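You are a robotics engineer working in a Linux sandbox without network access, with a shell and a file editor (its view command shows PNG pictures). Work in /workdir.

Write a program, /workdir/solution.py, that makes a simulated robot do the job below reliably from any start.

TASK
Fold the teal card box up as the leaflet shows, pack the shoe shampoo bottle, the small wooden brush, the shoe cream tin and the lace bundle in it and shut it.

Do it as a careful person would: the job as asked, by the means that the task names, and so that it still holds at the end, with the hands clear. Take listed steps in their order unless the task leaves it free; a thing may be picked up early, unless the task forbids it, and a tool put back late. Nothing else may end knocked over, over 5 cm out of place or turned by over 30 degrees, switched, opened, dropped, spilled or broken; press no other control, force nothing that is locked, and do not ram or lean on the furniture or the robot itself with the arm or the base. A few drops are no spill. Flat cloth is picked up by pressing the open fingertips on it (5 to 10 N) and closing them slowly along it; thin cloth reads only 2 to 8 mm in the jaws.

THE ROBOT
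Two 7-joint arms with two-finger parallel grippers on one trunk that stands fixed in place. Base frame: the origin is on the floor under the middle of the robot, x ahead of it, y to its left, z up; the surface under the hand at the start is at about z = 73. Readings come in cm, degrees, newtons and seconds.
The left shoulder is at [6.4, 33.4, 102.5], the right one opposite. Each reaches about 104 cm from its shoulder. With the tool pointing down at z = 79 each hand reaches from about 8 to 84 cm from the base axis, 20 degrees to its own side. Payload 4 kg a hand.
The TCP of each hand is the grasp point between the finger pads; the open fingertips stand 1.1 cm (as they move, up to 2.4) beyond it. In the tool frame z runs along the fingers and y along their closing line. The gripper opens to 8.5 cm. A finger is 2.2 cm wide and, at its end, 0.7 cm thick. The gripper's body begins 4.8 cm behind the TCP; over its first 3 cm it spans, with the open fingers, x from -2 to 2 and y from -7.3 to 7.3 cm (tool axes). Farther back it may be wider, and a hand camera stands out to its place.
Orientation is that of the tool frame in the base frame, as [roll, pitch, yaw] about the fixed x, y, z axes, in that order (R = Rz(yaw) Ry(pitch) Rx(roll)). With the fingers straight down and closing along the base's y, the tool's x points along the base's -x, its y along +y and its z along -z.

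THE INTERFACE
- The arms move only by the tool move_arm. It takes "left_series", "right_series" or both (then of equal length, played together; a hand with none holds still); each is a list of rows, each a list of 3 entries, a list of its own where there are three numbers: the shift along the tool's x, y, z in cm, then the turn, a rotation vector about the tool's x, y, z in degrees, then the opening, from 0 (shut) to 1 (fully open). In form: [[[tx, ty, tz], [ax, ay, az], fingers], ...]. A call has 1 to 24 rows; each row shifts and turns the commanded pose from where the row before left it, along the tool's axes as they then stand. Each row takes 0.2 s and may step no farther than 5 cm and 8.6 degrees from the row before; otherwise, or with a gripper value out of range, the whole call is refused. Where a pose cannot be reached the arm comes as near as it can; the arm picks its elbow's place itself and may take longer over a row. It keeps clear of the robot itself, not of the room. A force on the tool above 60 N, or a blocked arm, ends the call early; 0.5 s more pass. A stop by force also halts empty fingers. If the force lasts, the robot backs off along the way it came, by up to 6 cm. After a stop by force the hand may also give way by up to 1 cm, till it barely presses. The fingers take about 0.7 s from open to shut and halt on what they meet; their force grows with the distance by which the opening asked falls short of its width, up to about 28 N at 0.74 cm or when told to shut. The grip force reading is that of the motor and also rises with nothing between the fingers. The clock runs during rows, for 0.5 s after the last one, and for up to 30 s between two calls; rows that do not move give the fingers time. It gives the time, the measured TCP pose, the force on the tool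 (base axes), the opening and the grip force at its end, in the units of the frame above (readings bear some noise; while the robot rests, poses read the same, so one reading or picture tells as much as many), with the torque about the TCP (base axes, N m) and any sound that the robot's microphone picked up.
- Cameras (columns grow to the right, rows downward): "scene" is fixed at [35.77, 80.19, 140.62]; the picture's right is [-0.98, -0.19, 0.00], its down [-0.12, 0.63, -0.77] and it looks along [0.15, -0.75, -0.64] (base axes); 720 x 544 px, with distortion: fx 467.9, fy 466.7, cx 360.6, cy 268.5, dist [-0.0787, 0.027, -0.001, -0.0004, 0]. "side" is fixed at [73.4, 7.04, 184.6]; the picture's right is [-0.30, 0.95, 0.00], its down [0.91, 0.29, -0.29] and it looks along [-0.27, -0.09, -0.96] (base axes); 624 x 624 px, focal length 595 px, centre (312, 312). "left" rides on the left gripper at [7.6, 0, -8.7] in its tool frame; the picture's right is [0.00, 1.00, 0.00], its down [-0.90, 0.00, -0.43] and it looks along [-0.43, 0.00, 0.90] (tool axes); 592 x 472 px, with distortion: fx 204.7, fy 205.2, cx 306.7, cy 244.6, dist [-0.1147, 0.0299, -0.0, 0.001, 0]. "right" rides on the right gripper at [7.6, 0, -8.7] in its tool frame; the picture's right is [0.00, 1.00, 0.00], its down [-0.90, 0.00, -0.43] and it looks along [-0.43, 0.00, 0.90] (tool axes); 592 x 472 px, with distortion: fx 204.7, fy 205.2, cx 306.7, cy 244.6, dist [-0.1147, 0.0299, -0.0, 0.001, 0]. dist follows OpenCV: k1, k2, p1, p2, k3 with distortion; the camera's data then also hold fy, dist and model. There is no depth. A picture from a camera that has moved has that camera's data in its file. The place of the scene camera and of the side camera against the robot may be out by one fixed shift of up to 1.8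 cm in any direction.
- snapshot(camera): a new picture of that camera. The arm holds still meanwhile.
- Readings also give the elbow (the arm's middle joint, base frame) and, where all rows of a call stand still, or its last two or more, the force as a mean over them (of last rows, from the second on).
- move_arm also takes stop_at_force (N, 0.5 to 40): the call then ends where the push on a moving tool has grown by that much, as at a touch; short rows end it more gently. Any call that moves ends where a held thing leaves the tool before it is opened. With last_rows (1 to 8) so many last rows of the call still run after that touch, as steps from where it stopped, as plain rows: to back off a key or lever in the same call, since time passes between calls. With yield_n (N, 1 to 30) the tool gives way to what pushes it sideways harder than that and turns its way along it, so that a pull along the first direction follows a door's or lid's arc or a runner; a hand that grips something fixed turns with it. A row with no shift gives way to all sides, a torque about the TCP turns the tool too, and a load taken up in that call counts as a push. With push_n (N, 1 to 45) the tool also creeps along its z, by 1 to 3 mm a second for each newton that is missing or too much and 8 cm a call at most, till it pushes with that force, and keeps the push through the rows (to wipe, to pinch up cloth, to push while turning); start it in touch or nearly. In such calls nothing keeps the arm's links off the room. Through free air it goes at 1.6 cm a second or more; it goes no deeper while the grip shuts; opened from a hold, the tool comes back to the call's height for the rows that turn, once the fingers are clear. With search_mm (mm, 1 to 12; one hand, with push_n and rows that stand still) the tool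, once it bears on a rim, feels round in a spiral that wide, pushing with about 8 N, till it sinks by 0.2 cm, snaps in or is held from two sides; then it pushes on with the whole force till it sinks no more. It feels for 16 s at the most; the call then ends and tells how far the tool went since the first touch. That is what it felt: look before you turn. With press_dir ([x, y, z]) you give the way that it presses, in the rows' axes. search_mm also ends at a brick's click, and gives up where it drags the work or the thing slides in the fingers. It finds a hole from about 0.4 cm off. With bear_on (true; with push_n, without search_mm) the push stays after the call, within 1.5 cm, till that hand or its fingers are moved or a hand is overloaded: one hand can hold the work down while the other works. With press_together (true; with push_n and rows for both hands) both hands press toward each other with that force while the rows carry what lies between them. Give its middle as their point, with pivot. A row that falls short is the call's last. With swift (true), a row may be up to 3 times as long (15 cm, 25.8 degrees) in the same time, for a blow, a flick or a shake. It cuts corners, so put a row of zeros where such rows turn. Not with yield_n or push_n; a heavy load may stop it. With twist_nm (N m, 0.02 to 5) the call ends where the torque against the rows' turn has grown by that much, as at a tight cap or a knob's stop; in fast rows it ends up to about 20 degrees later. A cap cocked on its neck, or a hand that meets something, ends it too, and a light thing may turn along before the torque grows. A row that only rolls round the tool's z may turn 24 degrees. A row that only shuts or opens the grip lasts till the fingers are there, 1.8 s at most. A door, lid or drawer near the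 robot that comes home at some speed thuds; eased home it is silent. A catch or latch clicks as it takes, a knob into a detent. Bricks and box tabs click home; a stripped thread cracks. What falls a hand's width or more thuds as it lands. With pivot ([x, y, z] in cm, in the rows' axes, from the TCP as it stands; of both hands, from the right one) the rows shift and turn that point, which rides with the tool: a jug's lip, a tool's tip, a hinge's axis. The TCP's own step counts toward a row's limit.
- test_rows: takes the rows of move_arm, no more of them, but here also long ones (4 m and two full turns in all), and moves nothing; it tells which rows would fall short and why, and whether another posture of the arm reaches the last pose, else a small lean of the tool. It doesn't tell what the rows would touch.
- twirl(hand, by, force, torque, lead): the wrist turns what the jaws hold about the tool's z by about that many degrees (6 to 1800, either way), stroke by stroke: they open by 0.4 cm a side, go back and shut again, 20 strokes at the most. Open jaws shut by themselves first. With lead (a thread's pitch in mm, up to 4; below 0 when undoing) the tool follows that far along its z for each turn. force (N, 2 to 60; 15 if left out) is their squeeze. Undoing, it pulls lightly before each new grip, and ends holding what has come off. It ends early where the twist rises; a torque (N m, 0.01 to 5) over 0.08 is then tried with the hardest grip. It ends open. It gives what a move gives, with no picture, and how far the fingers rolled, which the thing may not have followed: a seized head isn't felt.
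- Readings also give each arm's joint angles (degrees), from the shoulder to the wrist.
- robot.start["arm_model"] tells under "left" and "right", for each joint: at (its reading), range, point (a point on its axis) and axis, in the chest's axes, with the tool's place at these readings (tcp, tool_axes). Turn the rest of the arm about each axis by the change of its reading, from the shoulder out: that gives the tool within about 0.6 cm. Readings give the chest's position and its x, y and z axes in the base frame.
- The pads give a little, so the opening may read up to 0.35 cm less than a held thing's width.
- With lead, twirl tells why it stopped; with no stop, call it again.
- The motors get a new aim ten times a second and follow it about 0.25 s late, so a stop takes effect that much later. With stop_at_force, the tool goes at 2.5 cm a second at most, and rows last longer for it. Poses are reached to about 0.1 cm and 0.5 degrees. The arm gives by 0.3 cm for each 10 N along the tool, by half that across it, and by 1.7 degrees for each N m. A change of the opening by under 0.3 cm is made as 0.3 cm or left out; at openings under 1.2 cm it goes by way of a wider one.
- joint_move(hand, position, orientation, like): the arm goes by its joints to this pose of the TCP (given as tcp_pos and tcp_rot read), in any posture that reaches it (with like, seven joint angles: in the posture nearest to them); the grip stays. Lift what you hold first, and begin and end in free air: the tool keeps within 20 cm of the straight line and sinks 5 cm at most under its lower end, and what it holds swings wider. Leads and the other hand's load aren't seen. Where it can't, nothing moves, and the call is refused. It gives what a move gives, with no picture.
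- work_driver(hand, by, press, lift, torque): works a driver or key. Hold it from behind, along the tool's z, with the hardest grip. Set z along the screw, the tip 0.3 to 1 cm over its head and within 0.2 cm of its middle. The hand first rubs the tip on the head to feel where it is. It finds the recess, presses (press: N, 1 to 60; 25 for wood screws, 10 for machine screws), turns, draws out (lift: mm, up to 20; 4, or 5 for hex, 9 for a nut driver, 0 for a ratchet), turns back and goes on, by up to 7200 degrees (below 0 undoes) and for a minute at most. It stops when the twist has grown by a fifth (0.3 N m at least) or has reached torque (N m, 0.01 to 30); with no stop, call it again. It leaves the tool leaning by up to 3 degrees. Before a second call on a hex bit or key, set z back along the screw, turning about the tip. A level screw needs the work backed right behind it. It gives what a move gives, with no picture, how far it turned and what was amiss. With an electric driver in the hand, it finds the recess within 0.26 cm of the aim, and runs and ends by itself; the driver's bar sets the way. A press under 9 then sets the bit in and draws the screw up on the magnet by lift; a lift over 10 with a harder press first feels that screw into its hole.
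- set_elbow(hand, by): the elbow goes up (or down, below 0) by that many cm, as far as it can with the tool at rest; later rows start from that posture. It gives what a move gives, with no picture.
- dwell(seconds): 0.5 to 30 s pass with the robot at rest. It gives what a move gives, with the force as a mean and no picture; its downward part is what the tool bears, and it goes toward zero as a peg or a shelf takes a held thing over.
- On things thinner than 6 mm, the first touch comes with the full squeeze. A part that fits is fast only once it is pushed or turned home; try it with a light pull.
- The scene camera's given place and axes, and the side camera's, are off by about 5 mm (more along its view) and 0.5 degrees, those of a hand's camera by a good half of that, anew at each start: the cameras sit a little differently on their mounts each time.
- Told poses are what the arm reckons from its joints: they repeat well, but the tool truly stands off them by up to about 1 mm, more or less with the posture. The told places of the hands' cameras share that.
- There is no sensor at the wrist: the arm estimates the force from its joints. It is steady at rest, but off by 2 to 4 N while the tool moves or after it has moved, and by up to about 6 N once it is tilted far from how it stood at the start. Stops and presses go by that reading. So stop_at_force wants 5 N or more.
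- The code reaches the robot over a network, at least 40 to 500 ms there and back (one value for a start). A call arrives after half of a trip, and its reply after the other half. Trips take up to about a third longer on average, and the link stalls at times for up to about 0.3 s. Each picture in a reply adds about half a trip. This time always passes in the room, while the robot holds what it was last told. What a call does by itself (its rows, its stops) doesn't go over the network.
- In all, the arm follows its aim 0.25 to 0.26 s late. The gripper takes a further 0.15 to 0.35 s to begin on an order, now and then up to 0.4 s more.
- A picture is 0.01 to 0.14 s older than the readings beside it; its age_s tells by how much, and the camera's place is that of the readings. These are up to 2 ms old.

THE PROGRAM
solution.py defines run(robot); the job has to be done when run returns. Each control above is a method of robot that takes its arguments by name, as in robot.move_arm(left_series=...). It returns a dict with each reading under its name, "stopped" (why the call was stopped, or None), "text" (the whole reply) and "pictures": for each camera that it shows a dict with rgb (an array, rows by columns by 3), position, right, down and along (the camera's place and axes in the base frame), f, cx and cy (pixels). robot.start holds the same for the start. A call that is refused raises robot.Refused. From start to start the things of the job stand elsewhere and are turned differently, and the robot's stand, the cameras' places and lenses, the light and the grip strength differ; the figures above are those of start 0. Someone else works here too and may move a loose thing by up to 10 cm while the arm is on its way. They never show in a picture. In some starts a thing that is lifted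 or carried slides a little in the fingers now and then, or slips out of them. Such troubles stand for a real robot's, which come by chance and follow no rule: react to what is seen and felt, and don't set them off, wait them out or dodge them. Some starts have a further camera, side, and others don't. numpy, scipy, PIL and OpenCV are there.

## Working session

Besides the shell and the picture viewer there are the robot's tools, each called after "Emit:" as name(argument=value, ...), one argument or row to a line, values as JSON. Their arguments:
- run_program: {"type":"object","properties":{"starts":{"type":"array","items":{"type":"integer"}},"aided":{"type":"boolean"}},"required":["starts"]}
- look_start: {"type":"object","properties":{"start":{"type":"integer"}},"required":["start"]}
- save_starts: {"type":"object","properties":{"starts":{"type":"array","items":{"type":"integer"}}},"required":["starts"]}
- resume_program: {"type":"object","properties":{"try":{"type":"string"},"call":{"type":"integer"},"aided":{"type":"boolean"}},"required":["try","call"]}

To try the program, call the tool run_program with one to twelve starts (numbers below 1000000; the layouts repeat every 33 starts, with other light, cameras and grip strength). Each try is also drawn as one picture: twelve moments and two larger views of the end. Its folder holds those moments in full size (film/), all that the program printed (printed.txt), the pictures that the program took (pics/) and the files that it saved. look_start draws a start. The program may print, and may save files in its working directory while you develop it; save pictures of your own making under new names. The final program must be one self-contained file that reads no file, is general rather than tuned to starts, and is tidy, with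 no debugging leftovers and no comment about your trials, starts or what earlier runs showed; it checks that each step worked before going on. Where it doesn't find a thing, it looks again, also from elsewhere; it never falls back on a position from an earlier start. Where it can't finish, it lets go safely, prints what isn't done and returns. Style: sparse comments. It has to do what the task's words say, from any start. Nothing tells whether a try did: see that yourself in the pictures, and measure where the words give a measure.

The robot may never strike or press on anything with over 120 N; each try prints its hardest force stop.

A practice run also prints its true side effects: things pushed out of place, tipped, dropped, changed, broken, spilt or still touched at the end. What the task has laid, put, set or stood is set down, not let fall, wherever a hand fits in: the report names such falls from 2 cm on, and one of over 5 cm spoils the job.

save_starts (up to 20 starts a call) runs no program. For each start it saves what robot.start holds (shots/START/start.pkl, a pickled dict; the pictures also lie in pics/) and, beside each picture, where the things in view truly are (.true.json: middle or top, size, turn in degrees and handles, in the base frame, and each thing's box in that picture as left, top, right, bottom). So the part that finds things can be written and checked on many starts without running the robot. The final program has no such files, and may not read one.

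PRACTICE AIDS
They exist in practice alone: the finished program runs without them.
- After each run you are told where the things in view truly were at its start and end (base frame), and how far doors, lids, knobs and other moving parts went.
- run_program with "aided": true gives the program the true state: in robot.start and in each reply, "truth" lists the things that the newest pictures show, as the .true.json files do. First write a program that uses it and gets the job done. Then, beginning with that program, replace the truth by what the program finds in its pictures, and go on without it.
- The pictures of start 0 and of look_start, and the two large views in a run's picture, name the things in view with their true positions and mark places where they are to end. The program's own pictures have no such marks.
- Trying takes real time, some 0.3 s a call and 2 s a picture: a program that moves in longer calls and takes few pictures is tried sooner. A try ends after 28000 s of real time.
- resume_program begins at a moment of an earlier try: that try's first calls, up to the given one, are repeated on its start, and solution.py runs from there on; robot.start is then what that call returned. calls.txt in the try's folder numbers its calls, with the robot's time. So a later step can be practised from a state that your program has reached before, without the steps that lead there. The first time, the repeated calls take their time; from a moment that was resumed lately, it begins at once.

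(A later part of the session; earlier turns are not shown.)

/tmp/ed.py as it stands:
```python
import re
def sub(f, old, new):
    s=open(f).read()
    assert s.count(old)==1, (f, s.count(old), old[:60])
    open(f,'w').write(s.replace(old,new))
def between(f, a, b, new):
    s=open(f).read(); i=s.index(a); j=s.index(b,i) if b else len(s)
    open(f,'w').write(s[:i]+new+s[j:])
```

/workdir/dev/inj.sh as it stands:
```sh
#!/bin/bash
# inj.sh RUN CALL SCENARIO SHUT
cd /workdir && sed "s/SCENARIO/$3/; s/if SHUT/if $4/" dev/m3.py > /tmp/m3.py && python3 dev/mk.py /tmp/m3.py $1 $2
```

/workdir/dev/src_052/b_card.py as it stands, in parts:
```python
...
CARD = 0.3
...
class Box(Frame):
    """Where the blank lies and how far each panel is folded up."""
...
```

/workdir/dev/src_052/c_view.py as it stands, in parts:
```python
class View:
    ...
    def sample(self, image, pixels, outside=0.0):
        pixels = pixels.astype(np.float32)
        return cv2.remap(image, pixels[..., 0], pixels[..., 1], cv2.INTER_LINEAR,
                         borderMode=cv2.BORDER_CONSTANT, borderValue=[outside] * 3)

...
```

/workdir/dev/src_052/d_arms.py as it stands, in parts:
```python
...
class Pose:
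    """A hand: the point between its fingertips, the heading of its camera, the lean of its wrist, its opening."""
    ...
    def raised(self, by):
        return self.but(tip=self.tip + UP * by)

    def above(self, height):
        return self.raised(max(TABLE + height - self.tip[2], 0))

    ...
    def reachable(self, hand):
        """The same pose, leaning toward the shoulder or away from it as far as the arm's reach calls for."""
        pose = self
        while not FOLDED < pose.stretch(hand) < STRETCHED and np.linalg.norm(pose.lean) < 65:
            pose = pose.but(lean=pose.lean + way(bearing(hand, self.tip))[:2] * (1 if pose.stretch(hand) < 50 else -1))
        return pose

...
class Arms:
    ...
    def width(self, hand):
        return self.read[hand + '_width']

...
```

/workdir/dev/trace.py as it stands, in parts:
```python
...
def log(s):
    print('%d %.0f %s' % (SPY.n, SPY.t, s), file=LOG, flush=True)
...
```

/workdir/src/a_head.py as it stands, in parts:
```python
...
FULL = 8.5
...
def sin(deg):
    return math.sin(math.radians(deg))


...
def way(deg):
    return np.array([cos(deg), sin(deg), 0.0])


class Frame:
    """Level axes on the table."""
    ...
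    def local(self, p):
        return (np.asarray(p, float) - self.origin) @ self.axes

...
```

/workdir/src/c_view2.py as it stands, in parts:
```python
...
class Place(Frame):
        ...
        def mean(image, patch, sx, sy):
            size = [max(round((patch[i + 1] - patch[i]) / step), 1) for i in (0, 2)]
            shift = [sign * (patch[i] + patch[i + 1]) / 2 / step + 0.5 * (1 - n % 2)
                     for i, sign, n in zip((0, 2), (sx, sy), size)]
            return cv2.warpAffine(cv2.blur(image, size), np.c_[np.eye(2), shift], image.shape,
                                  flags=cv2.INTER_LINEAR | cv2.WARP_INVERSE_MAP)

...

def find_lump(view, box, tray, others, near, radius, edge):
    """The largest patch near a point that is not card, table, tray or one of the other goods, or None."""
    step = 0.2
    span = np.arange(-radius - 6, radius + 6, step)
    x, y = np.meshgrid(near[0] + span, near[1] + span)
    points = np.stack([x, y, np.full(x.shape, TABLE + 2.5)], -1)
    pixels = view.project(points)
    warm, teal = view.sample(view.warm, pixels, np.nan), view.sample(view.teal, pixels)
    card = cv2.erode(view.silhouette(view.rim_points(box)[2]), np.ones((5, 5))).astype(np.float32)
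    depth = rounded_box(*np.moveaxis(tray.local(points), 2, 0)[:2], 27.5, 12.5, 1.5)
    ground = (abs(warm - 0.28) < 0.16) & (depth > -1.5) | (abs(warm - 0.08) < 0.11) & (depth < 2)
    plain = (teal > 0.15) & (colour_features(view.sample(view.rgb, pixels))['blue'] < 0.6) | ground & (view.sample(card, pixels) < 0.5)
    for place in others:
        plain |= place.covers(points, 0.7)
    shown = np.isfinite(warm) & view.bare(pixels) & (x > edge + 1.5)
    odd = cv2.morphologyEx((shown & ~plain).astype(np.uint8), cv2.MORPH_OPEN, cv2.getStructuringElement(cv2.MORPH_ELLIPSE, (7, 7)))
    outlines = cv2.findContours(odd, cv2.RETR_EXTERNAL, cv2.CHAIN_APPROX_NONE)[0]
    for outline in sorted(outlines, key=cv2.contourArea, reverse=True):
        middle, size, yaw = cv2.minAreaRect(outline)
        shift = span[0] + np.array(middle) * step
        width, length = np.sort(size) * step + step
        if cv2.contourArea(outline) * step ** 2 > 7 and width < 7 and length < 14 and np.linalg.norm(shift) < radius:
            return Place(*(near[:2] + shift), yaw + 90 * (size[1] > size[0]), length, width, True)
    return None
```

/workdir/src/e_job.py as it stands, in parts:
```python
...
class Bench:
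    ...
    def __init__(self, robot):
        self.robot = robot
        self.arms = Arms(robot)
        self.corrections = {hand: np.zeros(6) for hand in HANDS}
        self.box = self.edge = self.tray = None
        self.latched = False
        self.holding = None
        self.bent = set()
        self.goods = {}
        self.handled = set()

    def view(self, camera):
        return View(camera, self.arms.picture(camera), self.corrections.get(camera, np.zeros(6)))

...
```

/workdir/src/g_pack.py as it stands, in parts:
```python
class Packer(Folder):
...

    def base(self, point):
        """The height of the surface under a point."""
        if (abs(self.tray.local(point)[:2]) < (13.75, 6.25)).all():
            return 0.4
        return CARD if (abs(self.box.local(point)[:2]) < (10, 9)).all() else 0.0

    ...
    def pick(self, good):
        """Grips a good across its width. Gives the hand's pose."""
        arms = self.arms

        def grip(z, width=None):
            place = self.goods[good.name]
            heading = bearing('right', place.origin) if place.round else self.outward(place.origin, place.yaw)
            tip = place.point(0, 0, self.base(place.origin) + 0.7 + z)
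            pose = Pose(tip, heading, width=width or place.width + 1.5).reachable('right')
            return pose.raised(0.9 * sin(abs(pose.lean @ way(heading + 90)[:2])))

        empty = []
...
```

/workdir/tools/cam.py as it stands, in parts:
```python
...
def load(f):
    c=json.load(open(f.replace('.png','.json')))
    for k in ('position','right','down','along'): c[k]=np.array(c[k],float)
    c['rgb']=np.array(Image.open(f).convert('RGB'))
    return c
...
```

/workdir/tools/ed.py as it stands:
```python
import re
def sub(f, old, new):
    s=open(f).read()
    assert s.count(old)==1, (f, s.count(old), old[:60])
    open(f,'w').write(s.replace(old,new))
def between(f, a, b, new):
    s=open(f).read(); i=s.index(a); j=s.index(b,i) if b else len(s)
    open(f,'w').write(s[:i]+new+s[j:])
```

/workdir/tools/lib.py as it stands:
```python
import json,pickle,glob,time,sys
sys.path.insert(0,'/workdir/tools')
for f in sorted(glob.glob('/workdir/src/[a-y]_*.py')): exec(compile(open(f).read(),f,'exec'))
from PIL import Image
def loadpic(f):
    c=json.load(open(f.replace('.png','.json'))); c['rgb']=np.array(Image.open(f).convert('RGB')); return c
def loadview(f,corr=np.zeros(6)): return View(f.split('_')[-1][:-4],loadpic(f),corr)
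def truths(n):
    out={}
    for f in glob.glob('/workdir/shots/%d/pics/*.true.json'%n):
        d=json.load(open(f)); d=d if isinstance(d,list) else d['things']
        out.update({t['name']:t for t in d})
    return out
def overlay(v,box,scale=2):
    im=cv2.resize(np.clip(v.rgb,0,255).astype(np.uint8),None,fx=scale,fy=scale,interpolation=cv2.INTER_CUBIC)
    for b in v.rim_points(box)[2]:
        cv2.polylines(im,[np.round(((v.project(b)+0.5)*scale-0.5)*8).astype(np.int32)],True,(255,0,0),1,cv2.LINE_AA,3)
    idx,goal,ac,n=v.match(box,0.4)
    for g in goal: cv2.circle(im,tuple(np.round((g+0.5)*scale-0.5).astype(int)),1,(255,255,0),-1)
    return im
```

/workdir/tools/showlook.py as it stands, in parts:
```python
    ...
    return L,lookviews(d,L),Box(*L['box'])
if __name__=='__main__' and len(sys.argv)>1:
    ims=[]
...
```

Emit:
resume_program(
  try="052_start73",
  call=277,
  aided=true,
)

```text
start 73: the program ran to its end; ended at 1121 s after 322 calls; force stops 0; side effects: care box lid is still touched; kit tin was dropped, not set down; picture: runs/061_start73/film.png
truly, at the start (base frame, cm): teal card box middle [60.6, 23.8, 73.1], turned -24.0 degrees; shoe shampoo bottle middle [56.2, -26.4, 74.4], turned 35.0 degrees; teal card box inside top [60.7, 23.9, 73.3], turned -24.0 degrees; small wooden brush middle [59.9, -31.9, 74.5], turned 30.0 degrees; shoe cream tin middle [63.6, -37.8, 74.4], turned 33.0 degrees; lace bundle middle [67.4, -43.6, 74.3], turned 37.0 degrees; cream goods tray middle [61.7, -34.8, 73.6], turned 33.0 degrees; teal card box inner wall middle [53.0, 6.9, 73.1], turned to 0.0 degrees (shut 90.0, open 0.0); teal card box left front ear middle [43.9, 18.5, 73.1], turned to -0.0 degrees (shut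 90.0, open 0.0); teal card box wall top middle [54.3, 9.8, 73.1], turned to -0.0 degrees (shut 90.0, open 0.0); teal card box front wall middle [55.6, 12.8, 73.1], turned to -0.0 degrees (shut 90.0, open 0.0); teal card box left side middle [48.8, 29.2, 73.1], turned to 0.0 degrees (shut 90.0, open 0.0); teal card box right front ear middle [67.6, 7.6, 73.1], turned to -0.0 degrees (shut 90.0, open 0.0)
truly, at the end (base frame, cm): teal card box middle [32.9, 16.2, 67.3], turned 90.0 degrees; shoe shampoo bottle middle [28.4, 9.5, 66.1], turned 6.0 degrees; teal card box inside top [32.6, 16.2, 67.3], turned 90.0 degrees; small wooden brush middle [28.9, 21.8, 65.5], turned -173.0 degrees; shoe cream tin middle [60.8, 15.7, 74.0], turned -31.0 degrees; lace bundle middle [28.6, 16.0, 64.9], turned -4.0 degrees; cream goods tray middle [61.7, -34.8, 73.6], turned 33.0 degrees
truly, parts that move: teal card box inner wall turns from 90 (shut) to 0 (open) degrees: 0 at the start, 0 to 99 on the way, 99 at the end; teal card box left front ear turns from 90 (shut) to 0 (open) degrees: -0 at the start, -0 to 89.6 on the way, 89.6 at the end; teal card box wall top turns from 90 (shut) to 0 (open) degrees: -0 at the start, -0 to 83.8 on the way, 80.2 at the end; teal card box front wall turns from 90 (shut) to 0 (open) degrees: -0 at the start, -0 to 90.4 on the way, 89.6 at the end; teal card box left side turns from 90 (shut) to 0 (open) degrees: 0 at the start, 0 to 89.8 on the way, 89.6 at the end; teal card box right front ear turns from 90 (shut) to 0 (open) degrees: -0 at the start, -0 to 90 on the way, 89.6 at the end; teal card box lid flap turns from 90 (shut) to 0 (open) degrees: 45.7 at the start, 45.7 to 45.7 on the way, 45.7 at the end; teal card box right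 side turns from 90 (shut) to 0 (open) degrees: 88.9 at the start, 88.9 to 89 on the way, 89 at the end
pack the shoe shampoo bottle: injected drop
pack the small wooden brush: injected drop
pack the small wooden brush: the small wooden brush does not stay in place
pack the small wooden brush: injected drop
pack the lace bundle: injected drop
pack the lace bundle: injected drop
pack the shoe cream tin: injected drop
pack the shoe cream tin: injected drop
GAVE UP lost sight of the box
end 595 1112.6 ['pack the shoe shampoo bottle', 'pack the small wooden brush', 'pack the small wooden brush', 'pack the small wooden brush', 'pack the lace bundle', 'pack the lace bundle', 'pack the shoe cream tin']
```

```bash
cd /workdir && grep -n "" runs/061_start73/trace.txt | tail -75 | cut -c1-230
```

```text
263:522 991 _drop:1664 r(1.2 -18.8 10.69|-0 1 -0|w4.3)
264:523 991 SPOT bundle sc0.44 err(0.1 -0.1 0) TRUE [52.7, -4.0, 73.9] t180 cpu0.3
265:524 993 _drop:1664 r(1.4 -15.9 3.10|0 -0 -1|w4.3)
266:525 995 _drop:1664 r(1.4 -16.0 0.65|-0 0 1|w4.3)
267:526 997 _drop:1664 r(1.5 -16.0 0.76|-0 0 -0|w2.8)
268:527 998 _drop:1664 r(1.4 -16.0 2.74|1 2 -0|w2.8)
269:528 1000 _drop:1664 r(0.2 -2.6 8.85|0 -1 -1|w2.8)
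270:529 1000 LOOK pack:1427 l seen 124 sh 0.80 wr 0.001 db 0.05 err 0.04 -0.01 0.2 lfe-6 rfe-6 lbe-5 rbe-8 FL-3 cpu0.1
271:530 1002 _drop:1664 r(0.3 -2.7 8.85|1 1 -1|w2.8)
272:531 1002 LOOK pack:1428 l seen 120 sh 0.77 wr 0.001 db 0.05 err 0.01 -0.04 0.1 lfe-6 rfe-6 lbe-5 rbe-8 FL-3 cpu0.1
273:532 1004 _drop:1664 r(0.3 -2.7 2.45|1 1 -0|w2.8)
274:533 1006 _drop:1664 r(0.3 -2.7 1.08|-1 -0 5|w2.8)
275:534 1007 _drop:1664 r(0.4 -2.6 1.17|-0 0 1|w3.8)
276:535 1008 _drop:1664 r(0.3 -2.6 9.07|-0 3 1|w3.8)
277:536 1010 _drop:1664 r(0.0 -6.9 15.03|1 2 -1|w8.5)
278:537 1010 SPOT bundle sc0.99 in(0.2 -2.8) err(0.1 -0.1 0) TRUE [51.2, 9.4, 74.2] t180 cpu0.3
279:537 1010 == pack the shoe cream tin 0 j3 [7, -34]
280:538 1012 _drop:1664 l(-7.0 30.0 27.03|1 -1 -0|w8.5)
281:539 1016 _drop:1664 r(8.8 -50.0 11.05|-0 1 -0|w6.8)
282:540 1016 SPOT tin sc0.86 err(-0.1 0.2 -26) cpu0.1
283:541 1018 _drop:1664 r(11.8 -50.1 3.47|1 0 -1|w6.8)
284:542 1020 _drop:1664 r(11.7 -50.2 1.01|-0 1 2|w6.8)
285:543 1022 _drop:1664 r(11.7 -50.2 1.26|-1 0 0|w5.4)
286:544 1022 _drop:1664 r(11.7 -50.1 3.16|0 1 -3|w5.4)
287:545 1026 _drop:1660 r(3.0 -8.6 8.87|1 2 -1|w5.4)
288:546 1027 _drop:1661 r(3.0 -8.7 8.85|1 1 0|w6.7)
289:547 1029 _drop:1661 r(3.0 -8.7 8.82|1 1 -1|w4.6)
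290:547 1029 DROPPED tin at 0.75
291:548 1030 _drop:1664 r(3.0 -8.7 9.09|1 1 -1|w6.1)
292:549 1032 _drop:1664 r(3.0 -8.6 16.16|1 1 -2|w6.1)
293:550 1032 _drop:1664 r(3.0 -8.7 16.10|1 1 -2|w6.1)
294:551 1036 _drop:1664 r(-5.0 -32.0 21.90|0 1 1|w0.0)
295:552 1040 _drop:1664 l(6.9 -6.0 28.71|1 2 -1|w8.5)
296:554 1042 _drop:1664 l(-6.1 -5.9 28.74|2 0 -0|w8.5)
297:556 1046 _drop:1664 l(-6.1 -8.9 28.71|0 1 0|w8.5)
298:558 1049 _drop:1664 l(-6.0 9.1 28.72|-0 -0 0|w8.5)
299:559 1049 LOOK inspect:883 x seen 489 sh 0.78 wr 0.004 db 0.02 err -0.01 -0.09 0.2 lbe-5 rbe-8 FL-4 cpu0.3
300:559 1049 == pack the shoe cream tin 1 j3 [7, -15]
301:560 1052 _drop:1664 l(-7.1 30.1 27.03|0 -0 0|w8.5)
302:561 1054 _drop:1664 r(5.9 -50.1 20.88|1 3 -0|w8.5)
303:562 1054 SPOT tin NONE TRUE [53.8, 3.3, 80.2] t7 cpu0.2
304:563 1058 _drop:1664 r(0.1 -6.0 20.98|2 -0 -0|w8.5)
305:564 1058 SPOT tin sc0.27 err(-2.8 0.2 79) TRUE [53.8, 3.3, 80.2] t7 cpu0.2
306:565 1061 _drop:1664 r(1.4 -13.1 10.69|1 2 1|w7.0)
307:566 1061 SPOT tin LUMP 8.2x6.6 err(-0.0 1.9 80) TRUE [53.8, 3.3, 80.2] t7 cpu0.1
308:567 1064 _drop:1664 r(-1.6 -9.9 10.74|1 -0 1|w8.2)
309:568 1064 SPOT tin LUMP 8.1x6.4 err(-0.4 1.3 84) TRUE [53.8, 3.3, 80.2] t7 cpu0.1
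310:569 1066 _drop:1664 r(2.0 -9.4 6.70|-0 0 1|w7.9)
311:570 1069   ! stopped in row 2 (right hand): the force on the tool changed by as much as was asked; the commanded pose now lies on the row's line, as far along as the tool got
312:570 1069 _drop:1664 r(2.1 -9.4 2.09|-0 1 2|w7.9)
313:571 1071 _drop:1664 r(2.0 -9.4 2.23|1 1 0|w3.0) IW=97 [49.0 11.7 73.1 y14 t0]
314:572 1072 _drop:1664 r(2.0 -9.5 4.04|-1 2 -3|w3.0) WT=82 [48.9 11.5 74.5 y15 t3]
315:573 1075 _drop:1660 r(0.1 4.2 8.53|1 -0 -3|w3.0) IW=99 BW=32 [41.1 15.3 79.1 y86 t2]
316:574 1076 _drop:1661 r(0.1 4.2 8.75|0 0 1|w3.2) BW=26 LID=-3 [41.7 15.4 73.7 y87 t14]
317:575 1078 _drop:1661 r(0.1 4.3 8.75|0 1 0|w1.2) BW=28 [41.7 15.4 73.8 y87 t16]
318:575 1078 DROPPED tin at 0.95
319:576 1079 _drop:1664 r(0.1 4.2 8.95|0 1 -0|w6.0) BW=40 LID=-1 [39.7 15.6 73.3 y88 t23]
320:577 1081 _drop:1664 r(0.1 4.3 15.94|1 1 -1|w6.0) rbe=89 BW=86 [33.1 16.2 68.0 y90 t39]
321:578 1082 _drop:1664 r(0.1 4.2 15.94|1 1 0|w6.0)
322:579 1085 _drop:1664 r(-4.9 -31.9 22.14|0 1 0|w0.0)
323:580 1089 _drop:1664 l(6.9 -6.0 28.71|-0 1 0|w8.5)
324:582 1091 _drop:1664 l(-6.0 -6.0 28.72|1 1 -1|w8.5) LID=5 [33.0 16.2 67.7 y90 t40]
325:584 1095 _drop:1664 l(-6.0 -9.0 28.75|1 1 0|w8.5) lbe=90
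326:586 1098 _drop:1664 l(-6.0 9.0 28.71|1 -1 -1|w8.5)
327:587 1098 LOOK FAILED inspect:883 
328:588 1104 _drop:1664 l(7.0 -6.1 37.76|-0 1 0|w8.5)
329:590 1106 _drop:1664 l(-6.1 -5.9 37.74|1 1 -1|w8.5)
330:592 1110 _drop:1664 l(-6.0 -9.0 37.76|1 2 -0|w8.5) [32.9 16.2 67.4 y90 t41]
331:594 1113 _drop:1664 l(-6.0 9.0 37.70|-0 -1 -2|w8.5)
332:595 1113 LOOK FAILED inspect:883 
333:596 1116 _drop:1664 r(-5.0 -31.9 22.29|-0 -0 0|w0.0)
334:597 1117 _drop:1664 r(-4.9 -31.8 29.32|1 -0 -2|w0.0)
335:598 1118 _drop:1664 r(-4.9 -31.8 29.30|0 -0 -2|w0.0)
336:599 1121 _drop:1664 l(-4.7 40.0 30.03|-1 1 -0|w0.0) r(-4.9 -31.9 30.14|-0 1 -1|w0.0)
337:599 1121 END
```

View /workdir/runs/061_start73/film.png

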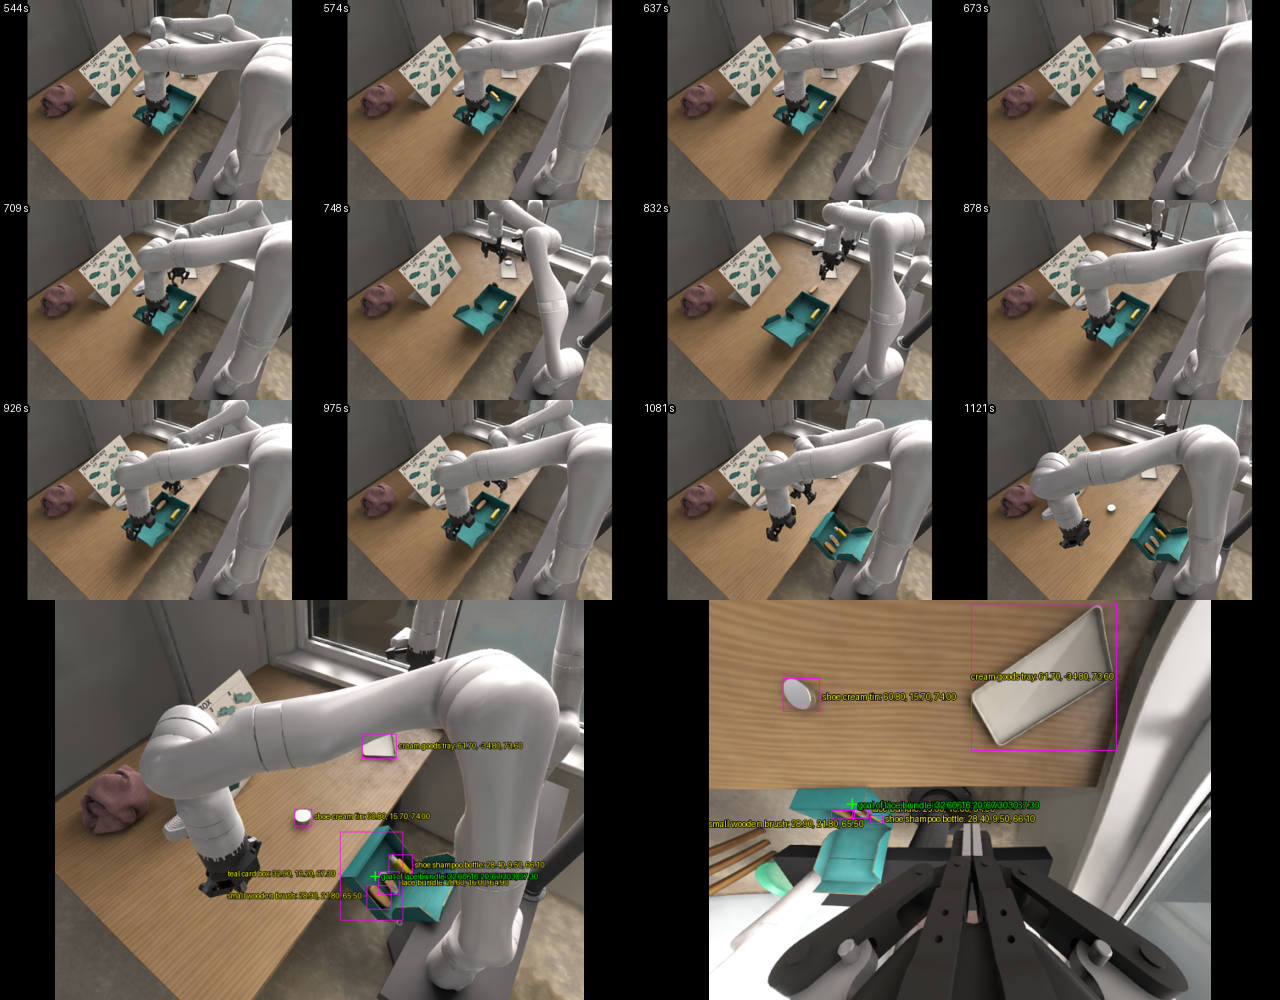

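```bash
cd /workdir && python3 - <<'EOF'
exec(open('tools/ed.py').read())
f='src/g_pack.py'
sub(f, '''    def base(self, point):
''', '''    def within(self, point):
        return (abs(self.box.local(point)[:2]) < (10, 9)).all()

    def base(self, point):
''')
sub(f, "return CARD if (abs(self.box.local(point)[:2]) < (10, 9)).all() else 0.0", "return CARD if self.within(point) else 0.0")
sub(f, '''        """Grips a good across its width. Gives the hand's pose."""''', '''        """Grips a good across its width, and never the box's wall with it. Gives the hand's pose."""''')
sub(f, '''        def grip(z, width=None):
''', '''        def grip(z):
''')
sub(f, '''            pose = Pose(tip, heading, width=width or place.width + 1.5).reachable('right')
            return pose.raised(0.9 * sin(abs(pose.lean @ way(heading + 90)[:2])))
''', '''            pose = Pose(tip, heading, width=min(place.width + 1.5, FULL)).reachable('right')
            across = way(heading + 90)
            if self.within(tip + across * pose.width / 2) != self.within(tip - across * pose.width / 2):
                pose = pose.above(6.6)
            return pose.raised(0.9 * sin(abs(pose.lean @ across[:2])))
''')
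EOF
grep -n "make_room\|== \|slide\|DROPPED" runs/061_start73/trace.txt | cut -c1-200 | head -40; sed -n '/== pack the small wooden brush 2/,/SPOT/p' runs/061_start73/trace.txt | cut -c1-220; dev/inj.sh 052_start73 277 "dict(bottle=['wall'], brush=['wall'], bundle=['wall'], tin=['wall'])" True
```

```text
1:277 546 == pack the shoe shampoo bottle 0 j3 [-14, -28]
14:289 567 DROPPED bottle at 0.73
29:302 589 == pack the shoe shampoo bottle 1 j3 [-7, -11]
49:321 626 == pack the small wooden brush 0 j3 [1, -33]
60:331 645 DROPPED brush at 0.79
75:344 668 == pack the small wooden brush 1 j3 [-2, -5]
127:394 759 == pack the small wooden brush 2 j3 [0, 0]
130:397 766 LOOK slide:942 l seen 90 sh 0.56 wr 0.001 db 0.03 err 0.32 -0.10 0.3 lbe-4 rbe-5 cpu0.1
136:403 775 LOOK slide:965 l seen 102 sh 0.55 wr 0.001 db 0.03 err 0.37 -0.14 0.3 lbe-4 rbe-6 cpu0.1
161:422 814 DROPPED brush at 0.10
171:434 835 == pack the small wooden brush 3 j3 [3, -12]
194:456 873 == pack the lace bundle 0 j3 [-16, -30]
205:466 889 DROPPED bundle at 0.15
215:478 908 == pack the lace bundle 1 j3 [-3, -15]
228:490 929 DROPPED bundle at 0.86
238:502 949 == pack the lace bundle 2 j3 [8, -14]
241:505 956 LOOK slide:942 l seen 102 sh 0.60 wr 0.002 db 0.02 err 0.40 -0.14 0.2 LS-3 lbe-5 rbe-8 BW-4 lw+3 cpu0.1
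247:511 963 LOOK slide:965 l seen 102 sh 0.55 wr 0.001 db 0.03 err 0.38 -0.09 0.1 lbe-5 rbe-8 BW-3 lw+3 cpu0.1
279:537 1010 == pack the shoe cream tin 0 j3 [7, -34]
290:547 1029 DROPPED tin at 0.75
300:559 1049 == pack the shoe cream tin 1 j3 [7, -15]
318:575 1078 DROPPED tin at 0.95
394 759 == pack the small wooden brush 2 j3 [0, 0]
395 762 _drop:1664 r(-4.6 -23.6 22.00|1 1 0|w0.0)
396 766 _drop:1664 l(-10.2 0.0 9.95|1 -0 1|w4.5)
397 766 LOOK slide:942 l seen 90 sh 0.56 wr 0.001 db 0.03 err 0.32 -0.10 0.3 lbe-4 rbe-5 cpu0.1
398 768 _drop:1664 l(-10.3 0.0 2.87|-0 2 0|w4.5)
399 770 _drop:1664 l(-10.3 0.0 2.91|-1 1 -0|w0.3)
400 772 _drop:1664 l(-10.0 8.4 2.92|-0 -1 -0|w0.3) [50.8 12.3 73.2 y0 t0]
401 773 _drop:1664 l(-10.3 -0.0 2.96|0 0 1|w4.5)
402 775 _drop:1664 l(-10.3 0.0 12.97|-0 1 -1|w4.5)
403 775 LOOK slide:965 l seen 102 sh 0.55 wr 0.001 db 0.03 err 0.37 -0.14 0.3 lbe-4 rbe-6 cpu0.1
403 775   plan ['r'] gap 0.0
403 775   plan ['r'] gap 0.0
403 775   plan ['r'] gap 0.0
403 775   plan ['r', 'r'] gap 0.3
403 775   plan ['l', 'r'] gap 12.0
404 777 _drop:1664 l(-10.5 22.0 12.94|0 -1 -1|w4.5)
405 781 _drop:1664 r(0.1 -6.9 15.05|-0 -0 0|w8.5)
406 781 SPOT bottle LUMP 9.6x3.2 in(-5.7 -0.3) err(0.1 -0.0 -1) TRUE [45.5, 11.9, 75.2] t90 brush NONE TRUE [57.7, -7.1, 74.1] t0 bundle NONE TRUE [67.4, -43.6, 74.3] t0 tin NONE TRUE [63.6, -37.8, 74.4] t0 cpu0.6
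built
```

Emit:
resume_program(
  try="052_start73",
  call=277,
  aided=true,
)

```text
start 73: the program ran to its end; ended at 1050 s after 281 calls; force stops 0; side effects: none; picture: runs/062_start73/film.png
truly, at the start (base frame, cm): teal card box middle [60.6, 23.8, 73.1], turned -24.0 degrees; shoe shampoo bottle middle [56.2, -26.4, 74.4], turned 35.0 degrees; teal card box inside top [60.7, 23.9, 73.3], turned -24.0 degrees; small wooden brush middle [59.9, -31.9, 74.5], turned 30.0 degrees; shoe cream tin middle [63.6, -37.8, 74.4], turned 33.0 degrees; lace bundle middle [67.4, -43.6, 74.3], turned 37.0 degrees; cream goods tray middle [61.7, -34.8, 73.6], turned 33.0 degrees; teal card box inner wall middle [53.0, 6.9, 73.1], turned to 0.0 degrees (shut 90.0, open 0.0); teal card box left front ear middle [43.9, 18.5, 73.1], turned to -0.0 degrees (shut 90.0, open 0.0); teal card box wall top middle [54.3, 9.8, 73.1], turned to -0.0 degrees (shut 90.0, open 0.0); teal card box front wall middle [55.6, 12.8, 73.1], turned to -0.0 degrees (shut 90.0, open 0.0); teal card box left side middle [48.8, 29.2, 73.1], turned to 0.0 degrees (shut 90.0, open 0.0); teal card box right front ear middle [67.6, 7.6, 73.1], turned to -0.0 degrees (shut 90.0, open 0.0)
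truly, at the end (base frame, cm): teal card box middle [50.7, 12.3, 73.1], turned 0.0 degrees; shoe shampoo bottle middle [45.4, 12.6, 74.3], turned 90.0 degrees; teal card box inside top [50.7, 12.4, 73.3], turned 0.0 degrees; small wooden brush middle [51.2, -7.5, 74.5], turned 180.0 degrees; shoe cream tin middle [63.6, -37.8, 74.4], turned 33.0 degrees; lace bundle middle [67.4, -43.6, 74.3], turned 37.0 degrees; teal card box lid flap middle [50.7, 41.4, 88.0], turned to 45.7 degrees (shut 90.0, open 0.0); teal card box left lid wing middle [41.2, 32.6, 83.1], turned to 95.0 degrees (shut 90.0, open 0.0); teal card box lid middle [50.7, 33.6, 81.0], turned to -0.8 degrees (shut 90.0, open 0.0); teal card box right lid wing middle [60.2, 32.7, 83.1], turned to 95.3 degrees (shut 90.0, open 0.0); teal card box wall top middle [50.8, 3.4, 79.0], turned to 83.7 degrees (shut 90.0, open 0.0); teal card box front wall middle [50.8, 3.1, 76.1], turned to 89.5 degrees (shut 90.0, open 0.0); teal card box inner wall middle [50.8, 3.8, 76.2], turned to 95.6 degrees (shut 90.0, open 0.0); cream goods tray middle [61.7, -34.8, 73.6], turned 33.0 degrees; teal card box right front ear middle [58.0, 3.4, 76.1], turned to 89.6 degrees (shut 90.0, open 0.0); teal card box back wall middle [50.7, 23.9, 74.8], turned to 33.3 degrees (shut 90.0, open 0.0)
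truly, parts that move: teal card box inner wall turns from 90 (shut) to 0 (open) degrees: 0 at the start, 0 to 95.6 on the way, 95.6 at the end; teal card box left front ear turns from 90 (shut) to 0 (open) degrees: -0 at the start, -0 to 89.6 on the way, 89.6 at the end; teal card box wall top turns from 90 (shut) to 0 (open) degrees: -0 at the start, -0 to 83.8 on the way, 83.7 at the end; teal card box front wall turns from 90 (shut) to 0 (open) degrees: -0 at the start, -0 to 89.5 on the way, 89.5 at the end; teal card box left side turns from 90 (shut) to 0 (open) degrees: 0 at the start, 0 to 89.8 on the way, 89.8 at the end; teal card box right front ear turns from 90 (shut) to 0 (open) degrees: -0 at the start, -0 to 89.6 on the way, 89.6 at the end; teal card box lid flap turns from 90 (shut) to 0 (open) degrees: 45.7 at the start, 45.7 to 45.7 on the way, 45.7 at the end; teal card box right side turns from 90 (shut) to 0 (open) degrees: 88.9 at the start, 88.9 to 88.9 on the way, 88.9 at the end
pack the shoe shampoo bottle: injected drop
pack the small wooden brush: injected drop
pack the small wooden brush: the small wooden brush is nowhere to be seen
pack the small wooden brush: the small wooden brush is nowhere to be seen
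pack the small wooden brush: the small wooden brush is nowhere to be seen
pack the small wooden brush: the small wooden brush is nowhere to be seen
GAVE UP could not pack the small wooden brush
end 554 1042.8 ['pack the shoe shampoo bottle', 'pack the small wooden brush', 'pack the small wooden brush', 'pack the small wooden brush', 'pack the small wooden brush']
```

```bash
cd /workdir && grep "SPOT" runs/062_start73/trace.txt | cut -c1-200 | sed -n 7,22p; ls runs/062_start73/pics/*right.png | sed -n 8,22p | tr '\n' ' '; cat tools/tile.py
```

```text
324 624 SPOT brush sc1.04 err(-0.2 0.0 0) cpu0.2
347 664 SPOT bundle sc0.55 err(-0.1 0.1 1) tin sc0.84 err(-0.1 0.1 -41) brush NONE TRUE [51.2, -7.5, 74.5] t72 cpu1.0
349 668 SPOT brush NONE TRUE [51.2, -7.5, 74.5] t72 cpu0.4
351 673 SPOT brush sc0.52 err(0.1 0.4 0) TRUE [51.2, -7.5, 74.5] t72 cpu0.4
353 676 SPOT brush NONE TRUE [51.2, -7.5, 74.5] t72 cpu0.3
355 679 SPOT bundle sc0.55 err(-0.2 0.1 1) tin sc0.85 err(-0.0 0.0 -45) brush NONE TRUE [51.2, -7.5, 74.5] t72 cpu1.0
357 683 SPOT brush NONE TRUE [51.2, -7.5, 74.5] t72 cpu0.4
359 688 SPOT brush NONE TRUE [51.2, -7.5, 74.5] t72 cpu0.5
361 691 SPOT brush NONE TRUE [51.2, -7.5, 74.5] t72 cpu0.5
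363 694 SPOT brush NONE TRUE [51.2, -7.5, 74.5] t72 cpu0.4
365 697 SPOT brush NONE TRUE [51.2, -7.5, 74.5] t72 cpu0.5
367 700 SPOT brush NONE TRUE [51.2, -7.5, 74.5] t72 cpu0.5
369 704 SPOT brush LUMP 5.8x2.0 err(-32.8 43.0 0) TRUE [51.2, -7.5, 74.5] t72 cpu0.5
371 707 SPOT brush NONE TRUE [51.2, -7.5, 74.5] t72 cpu0.2
373 710 SPOT bundle sc0.52 err(-0.1 0.1 -1) tin sc0.84 err(-0.1 0.1 -39) brush NONE TRUE [51.2, -7.5, 74.5] t72 cpu1.1
375 714 SPOT brush NONE TRUE [51.2, -7.5, 74.5] t72 cpu0.5
runs/062_start73/pics/396_right.png runs/062_start73/pics/398_right.png runs/062_start73/pics/401_right.png runs/062_start73/pics/403_right.png runs/062_start73/pics/405_right.png runs/062_start73/pics/407_right.png runs/062_start73/pics/409_right.png runs/062_start73/pics/411_right.png runs/062_start73/pics/413_right.png runs/062_start73/pics/415_right.png runs/062_start73/pics/417_right.png runs/062_start73/pics/419_right.png runs/062_start73/pics/421_right.png runs/062_start73/pics/424_right.png runs/062_start73/pics/426_right.png import sys
from PIL import Image, ImageDraw
# usage: tile.py out cols scale files...
out,cols,sc=sys.argv[1],int(sys.argv[2]),float(sys.argv[3])
fs=sys.argv[4:]
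ims=[Image.open(f).convert('RGB') for f in fs]
ims=[i.resize((int(i.width*sc),int(i.height*sc)),Image.LANCZOS) for i in ims]
w=max(i.width for i in ims);h=max(i.height for i in ims)
rows=(len(ims)+cols-1)//cols
W=Image.new('RGB',(w*cols,h*rows))
for k,(i,f) in enumerate(zip(ims,fs)):
    W.paste(i,(w*(k%cols),h*(k//cols))); ImageDraw.Draw(W).text((w*(k%cols)+3,h*(k//cols)+3),f.split('/')[-1],fill=(255,255,0))
W.save(out)
```

```bash
cd /workdir && P=runs/062_start73/pics; python3 tools/tile.py /tmp/t.png 2 1.0 $P/398_right.png $P/401_right.png $P/403_right.png $P/409_right.png
```

```text
(no output)
```

View /tmp/t.png

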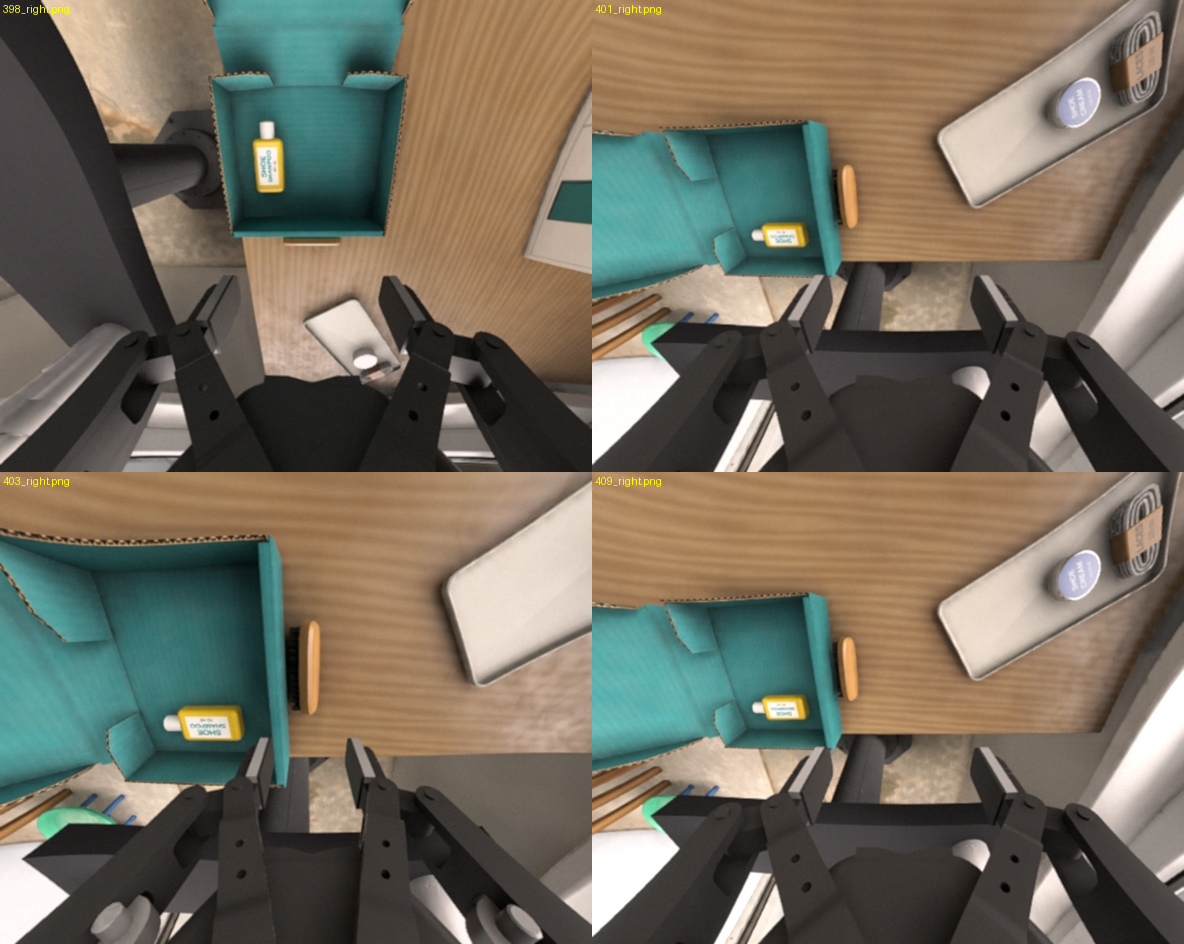

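```bash
cd /workdir && cat tools/relook.py; sed -n 1,25p dev/trace.py; grep -n "def spied" -A22 dev/trace.py; grep -n "def finish" -A8 dev/trace.py; cat dev/mk.py
```

```text
"""relook.py run_folder call_n : replays a logged look, writes /tmp/o.png"""
exec(open('/workdir/tools/lib.py').read())
d=glob.glob('/workdir/runs/%s*'%sys.argv[1])[0]; n=int(sys.argv[2])
L=pickle.load(open(d+'/looks.pkl','rb'))
i=[k for k,x in enumerate(L) if x['n']>=n-2][0]; l=L[i]
pics=sorted(f for f in glob.glob(d+'/pics/*.png') if not f.split('/')[-1].startswith('000'))
calls=[x for x in open(d+'/calls.txt') if x.split() and x.split()[0].rstrip(':.').isdigit()]
snaps=[int(x.split()[0].rstrip(':.')) for x in calls if 'snapshot' in x]
first=[k for k,c in enumerate(snaps) if c>l['n']][0]
fs=pics[first:first+len(l['hands'])]; print(l['n'],l['hands'],l['k'],[f[-14:] for f in fs])
views=[loadview(f,l['cor'][f.split('_')[-1][:-4]]) for f in fs]
b=Box(*l['box']); fixed=('front','top','inner') if l['latched'] else ()
loose={k:3.0 for k,a in b.folds.items() if a and k not in fixed}; ranges=l['k'].get('ranges')
loose.update({k:15.0 for k in [*(l['k'].get('unsure') or ()),*(ranges or ())]})
g=scan_folds(views,fit_box(views,b,loose,1.0),ranges) if ranges else b
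f=fit_box(views,g,loose)
print(f.origin,f.yaw,'seen',f.seen,'share',f.share,'doubt',f.doubt,'wrong',mismatch(views,f),[mismatch([v],f) for v in views]); print({k:round(a) for k,a in f.folds.items()})
Image.fromarray(np.hstack([overlay(v,f,1) for v in views])).save('/tmp/o.png')

# ---- development tracer (never in the final program) ----
import sys, pickle, base64, time
LOG = open('trace.txt', 'w')
TRUE = {('side', -1): 'left side', ('side', 1): 'right side', ('ear', -1, -1): 'left front ear', ('ear', 1, -1): 'right front ear',
        ('ear', -1, 1): 'left back ear', ('ear', 1, 1): 'right back ear', 'front': 'front wall', 'top': 'wall top', 'inner': 'inner wall',
        'back': 'back wall', 'lid': 'lid', ('wing', -1): 'left lid wing', ('wing', 1): 'right lid wing', 'flap': 'lid flap'}
AB = dict(zip(TRUE, 'LS RS lfe rfe lbe rbe FW WT IW BW LID lw rw FL'.split()))
class Spy:
    def __init__(self, robot):
        self.r, self.start, self.Refused, self.n, self.t, self.truth = robot, robot.start, robot.Refused, FIRST, robot.start.get('t', 0), {}
        self.last = {}; self.job = None; self.see(robot.start)
    def see(self, reply):
        T = reply.get('truth') or []
        if isinstance(T, dict): T = T.get('things', [])
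        self.now = {t['name'].replace('teal card box ', ''): t for t in T}
        self.truth.update(self.now)
    def __getattr__(self, name):
        def call(**k):
            reply = getattr(self.r, name)(**k); self.n += 1; self.t = reply.get('t', self.t); self.see(reply)
            if name == 'joint_move': log('  jm %s %s' % (k['hand'], reply[k['hand'] + '_joint angles']))
            for line in reply.get('text', '').split('\n'):
                if line.startswith(('stopped in', 'heard')) or 'out of reach' in line: log('  ! ' + line[:200])
            return reply
        return call
100:def spied(robot, cls):
101-    global SPY
102-    SPY = Spy(robot); job = SPY.job = cls(SPY)
103-    if RESUME:
104-        d = pickle.loads(base64.b64decode(RESUME))
105-        job.arms.aim = {h: Pose(**v) for h, v in d.pop('aim').items()}
106-        job.goods = {k: v and Place(*v) for k, v in d.pop('goods', {}).items()}
107-        job.box, job.tray = Box(*d.pop('box')), Frame(*d.pop('tray')); vars(job).update(d)
108-    return job
109-def finish(job):
110-    STATES[SPY.n] = state(job); pickle.dump(STATES, open('states.pkl', 'wb')); print('end', SPY.n, SPY.t, FAILS)
111-_spot0 = Packer.spot
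112-def _spot(self, goods, near, radius, *a):
113-    t0 = time.process_time(); _spot0(self, goods, near, radius, *a); s = ''
114-    for g in goods:
115-        f, t = self.goods[g.name], SPY.now.get(g.name); s += ' ' + g.name.split()[-1]
116-        if f: s += (' sc%.2f' % f.score if hasattr(f, 'score') else ' LUMP %.1fx%.1f' % (f.length, f.width)) + (' in(%.1f %.1f)' % tuple(self.box.local(f.origin)[:2]) if self.packed(g) else '')
117-        else: s += ' NONE'
118-        if t and f: s += ' err(%.1f %.1f %.0f)' % (*Frame(*t['centre'][:2], t['yaw']).local(f.origin)[:2], wrap(2 * (f.yaw - t['yaw'])) / 2)
119-        if t and (not f or t['tilt'] > 3): s += ' TRUE %s t%.0f' % (t['centre'], t['tilt'])
120-    log('SPOT' + s + ' cpu%.1f' % (time.process_time() - t0))
121-Packer.spot = _spot
109:def finish(job):
110-    STATES[SPY.n] = state(job); pickle.dump(STATES, open('states.pkl', 'wb')); print('end', SPY.n, SPY.t, FAILS)
111-_spot0 = Packer.spot
112-def _spot(self, goods, near, radius, *a):
113-    t0 = time.process_time(); _spot0(self, goods, near, radius, *a); s = ''
114-    for g in goods:
115-        f, t = self.goods[g.name], SPY.now.get(g.name); s += ' ' + g.name.split()[-1]
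116-        if f: s += (' sc%.2f' % f.score if hasattr(f, 'score') else ' LUMP %.1fx%.1f' % (f.length, f.width)) + (' in(%.1f %.1f)' % tuple(self.box.local(f.origin)[:2]) if self.packed(g) else '')
117-        else: s += ' NONE'
#!/usr/bin/env python3
"""mk.py main.py [run_folder call] -> solution.py with tracer"""
import sys,glob,pickle,base64,py_compile
s=''.join(open(f).read() for f in sorted(glob.glob('/workdir/src/[a-y]_*.py')))
first,res=0,''
if len(sys.argv)>2:
    first=int(sys.argv[3]); res=base64.b64encode(pickle.dumps(pickle.load(open(glob.glob('/workdir/runs/%s*/states.pkl'%sys.argv[2])[0],'rb'))[first])).decode()
s+='FIRST=%d\nRESUME=%r\n'%(first,res)+open('/workdir/dev/trace.py').read()+open(sys.argv[1]).read()
open('/workdir/solution.py','w').write(s); py_compile.compile('/workdir/solution.py',doraise=True); print('built')
```

```bash
cd /workdir && python3 - <<'EOF'
exec(open('tools/ed.py').read())
f='src/c_view2.py'
sub(f, '''    ground = (abs(warm - 0.28) < 0.16) & (depth > -1.5) | (abs(warm - 0.08) < 0.11) & (depth < 2)
''', '''    grey = np.clip(view.sample(view.rgb, pixels).mean(2), 1, 255)
    even = abs(np.log(grey / cv2.medianBlur(grey.astype(np.uint8), 41))) < 0.18
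    ground = (abs(warm - 0.28) < 0.16) & (depth > -1.5) & (even | (depth < 2)) | (abs(warm - 0.08) < 0.11) & (depth < 2)
''')
EOF
cat > tools/lumptest.py <<'EOF'
exec(open('/workdir/tools/lib.py').read())
import re
src=open('/workdir/src/c_view2.py').read()
src=src[src.index('def find_lump'):].replace("    outlines =","    global DBG; DBG=(view.sample(view.rgb,pixels),odd,shown&~plain)\n    outlines =")
exec(src)
def cases(run):
    d=glob.glob('/workdir/runs/%s*'%run)[0]
    S=pickle.load(open(d+'/states.pkl','rb'))
    pics=sorted((f for f in glob.glob(d+'/pics/*.png') if not f.split('/')[-1].startswith('000')),key=lambda f:int(f.split('/')[-1].split('_')[0]))
    calls=[x for x in open(d+'/calls.txt') if x.split() and x.split()[0].rstrip(':.').isdigit()]
    snaps=[int(x.split()[0].rstrip(':.')) for x in calls if 'snapshot' in x][-len(pics):]
    for line in open(d+'/trace.txt'):
        if ' SPOT ' not in line: continue
        n=int(line.split()[0]); st=S[min((k for k in S if k>=n),default=max(S))]
        f=pics[snaps.index(n)]
        yield n,line.strip(),loadview(f,st['corrections']['right']),Box(*st['box']),Frame(*st['tray']),st['edge']
if __name__=='__main__':
    ims=[]
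    for a in sys.argv[1:]:
        run,ns=a.split(':'); ns=[int(x) for x in ns.split(',')]
        for n,line,v,box,tray,edge in cases(run):
            if n in ns:
                near=np.array([*(v.position[:2]),73.0]); p=find_lump(v,box,tray,[],near,20,edge)
                print(run,n,line[-60:],'->',p and (p.origin.round(1),round(p.yaw),round(p.length,1),round(p.width,1)))
                im=np.clip(DBG[0],0,255).astype(np.uint8); im2=im.copy(); im2[DBG[2]]=(255,255,0); im2[DBG[1]>0]=(255,0,0)
                ims.append(np.vstack([im,im2]))
    rows=[np.hstack((ims[i:i+5]+[ims[0]*0]*5)[:5]) for i in range(0,len(ims),5)]
    Image.fromarray(np.vstack(rows)).save('/tmp/o.png')
EOF
python3 tools/lumptest.py 062:347,351,353,363,369 060:353,355,367 061:307,309,566 2>&1 | tail -20
```

```text
062 347 (-0.1 0.1 -41) brush NONE TRUE [51.2, -7.5, 74.5] t72 cpu1.0 -> (array([ 63.5, -37.8,  73. ]), 90, np.float64(5.2), np.float64(5.2))
062 351 ush sc0.52 err(0.1 0.4 0) TRUE [51.2, -7.5, 74.5] t72 cpu0.4 -> (array([52.2, -7.6, 73. ]), 180, np.float64(9.6), np.float64(3.2))
062 353 353 676 SPOT brush NONE TRUE [51.2, -7.5, 74.5] t72 cpu0.3 -> (array([45.5,  3.7, 73. ]), 90, np.float64(9.4), np.float64(4.6))
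062 363 363 694 SPOT brush NONE TRUE [51.2, -7.5, 74.5] t72 cpu0.4 -> None
062 369 5.8x2.0 err(-32.8 43.0 0) TRUE [51.2, -7.5, 74.5] t72 cpu0.5 -> (array([ 63.4, -37.7,  73. ]), 90, np.float64(5.4), np.float64(5.4))
060 353 ush sc0.41 err(0.6 0.1 0) TRUE [57.5, -8.0, 77.1] t63 cpu0.4 -> (array([57.1, -7.1, 73. ]), 90, np.float64(7.8), np.float64(4.0))
060 355 355 680 SPOT brush NONE TRUE [57.5, -8.0, 77.1] t63 cpu0.2 -> (array([46.3,  2.5, 73. ]), 94, np.float64(7.9), np.float64(4.6))
060 367 P 4.0x2.8 err(3.3 0.3 86) TRUE [57.5, -8.0, 77.1] t63 cpu0.2 -> (array([57.3, -6.9, 73. ]), 132, np.float64(6.7), np.float64(5.6))
061 307 2.6 -4.2) err(-0.2 0.4 2) TRUE [53.0, -0.1, 75.2] t90 cpu0.4 -> (array([53.1, -0.5, 73. ]), 161, np.float64(10.1), np.float64(3.3))
061 309 2.2 -3.7) err(0.3 0.0 -0) TRUE [53.0, -0.1, 75.2] t90 cpu0.2 -> (array([52.7, -0. , 73. ]), 160, np.float64(9.7), np.float64(2.9))
061 566 MP 8.2x6.6 err(-0.0 1.9 80) TRUE [53.8, 3.3, 80.2] t7 cpu0.1 -> (array([45.3, 12.3, 73. ]), 90, np.float64(10.4), np.float64(4.4))
```

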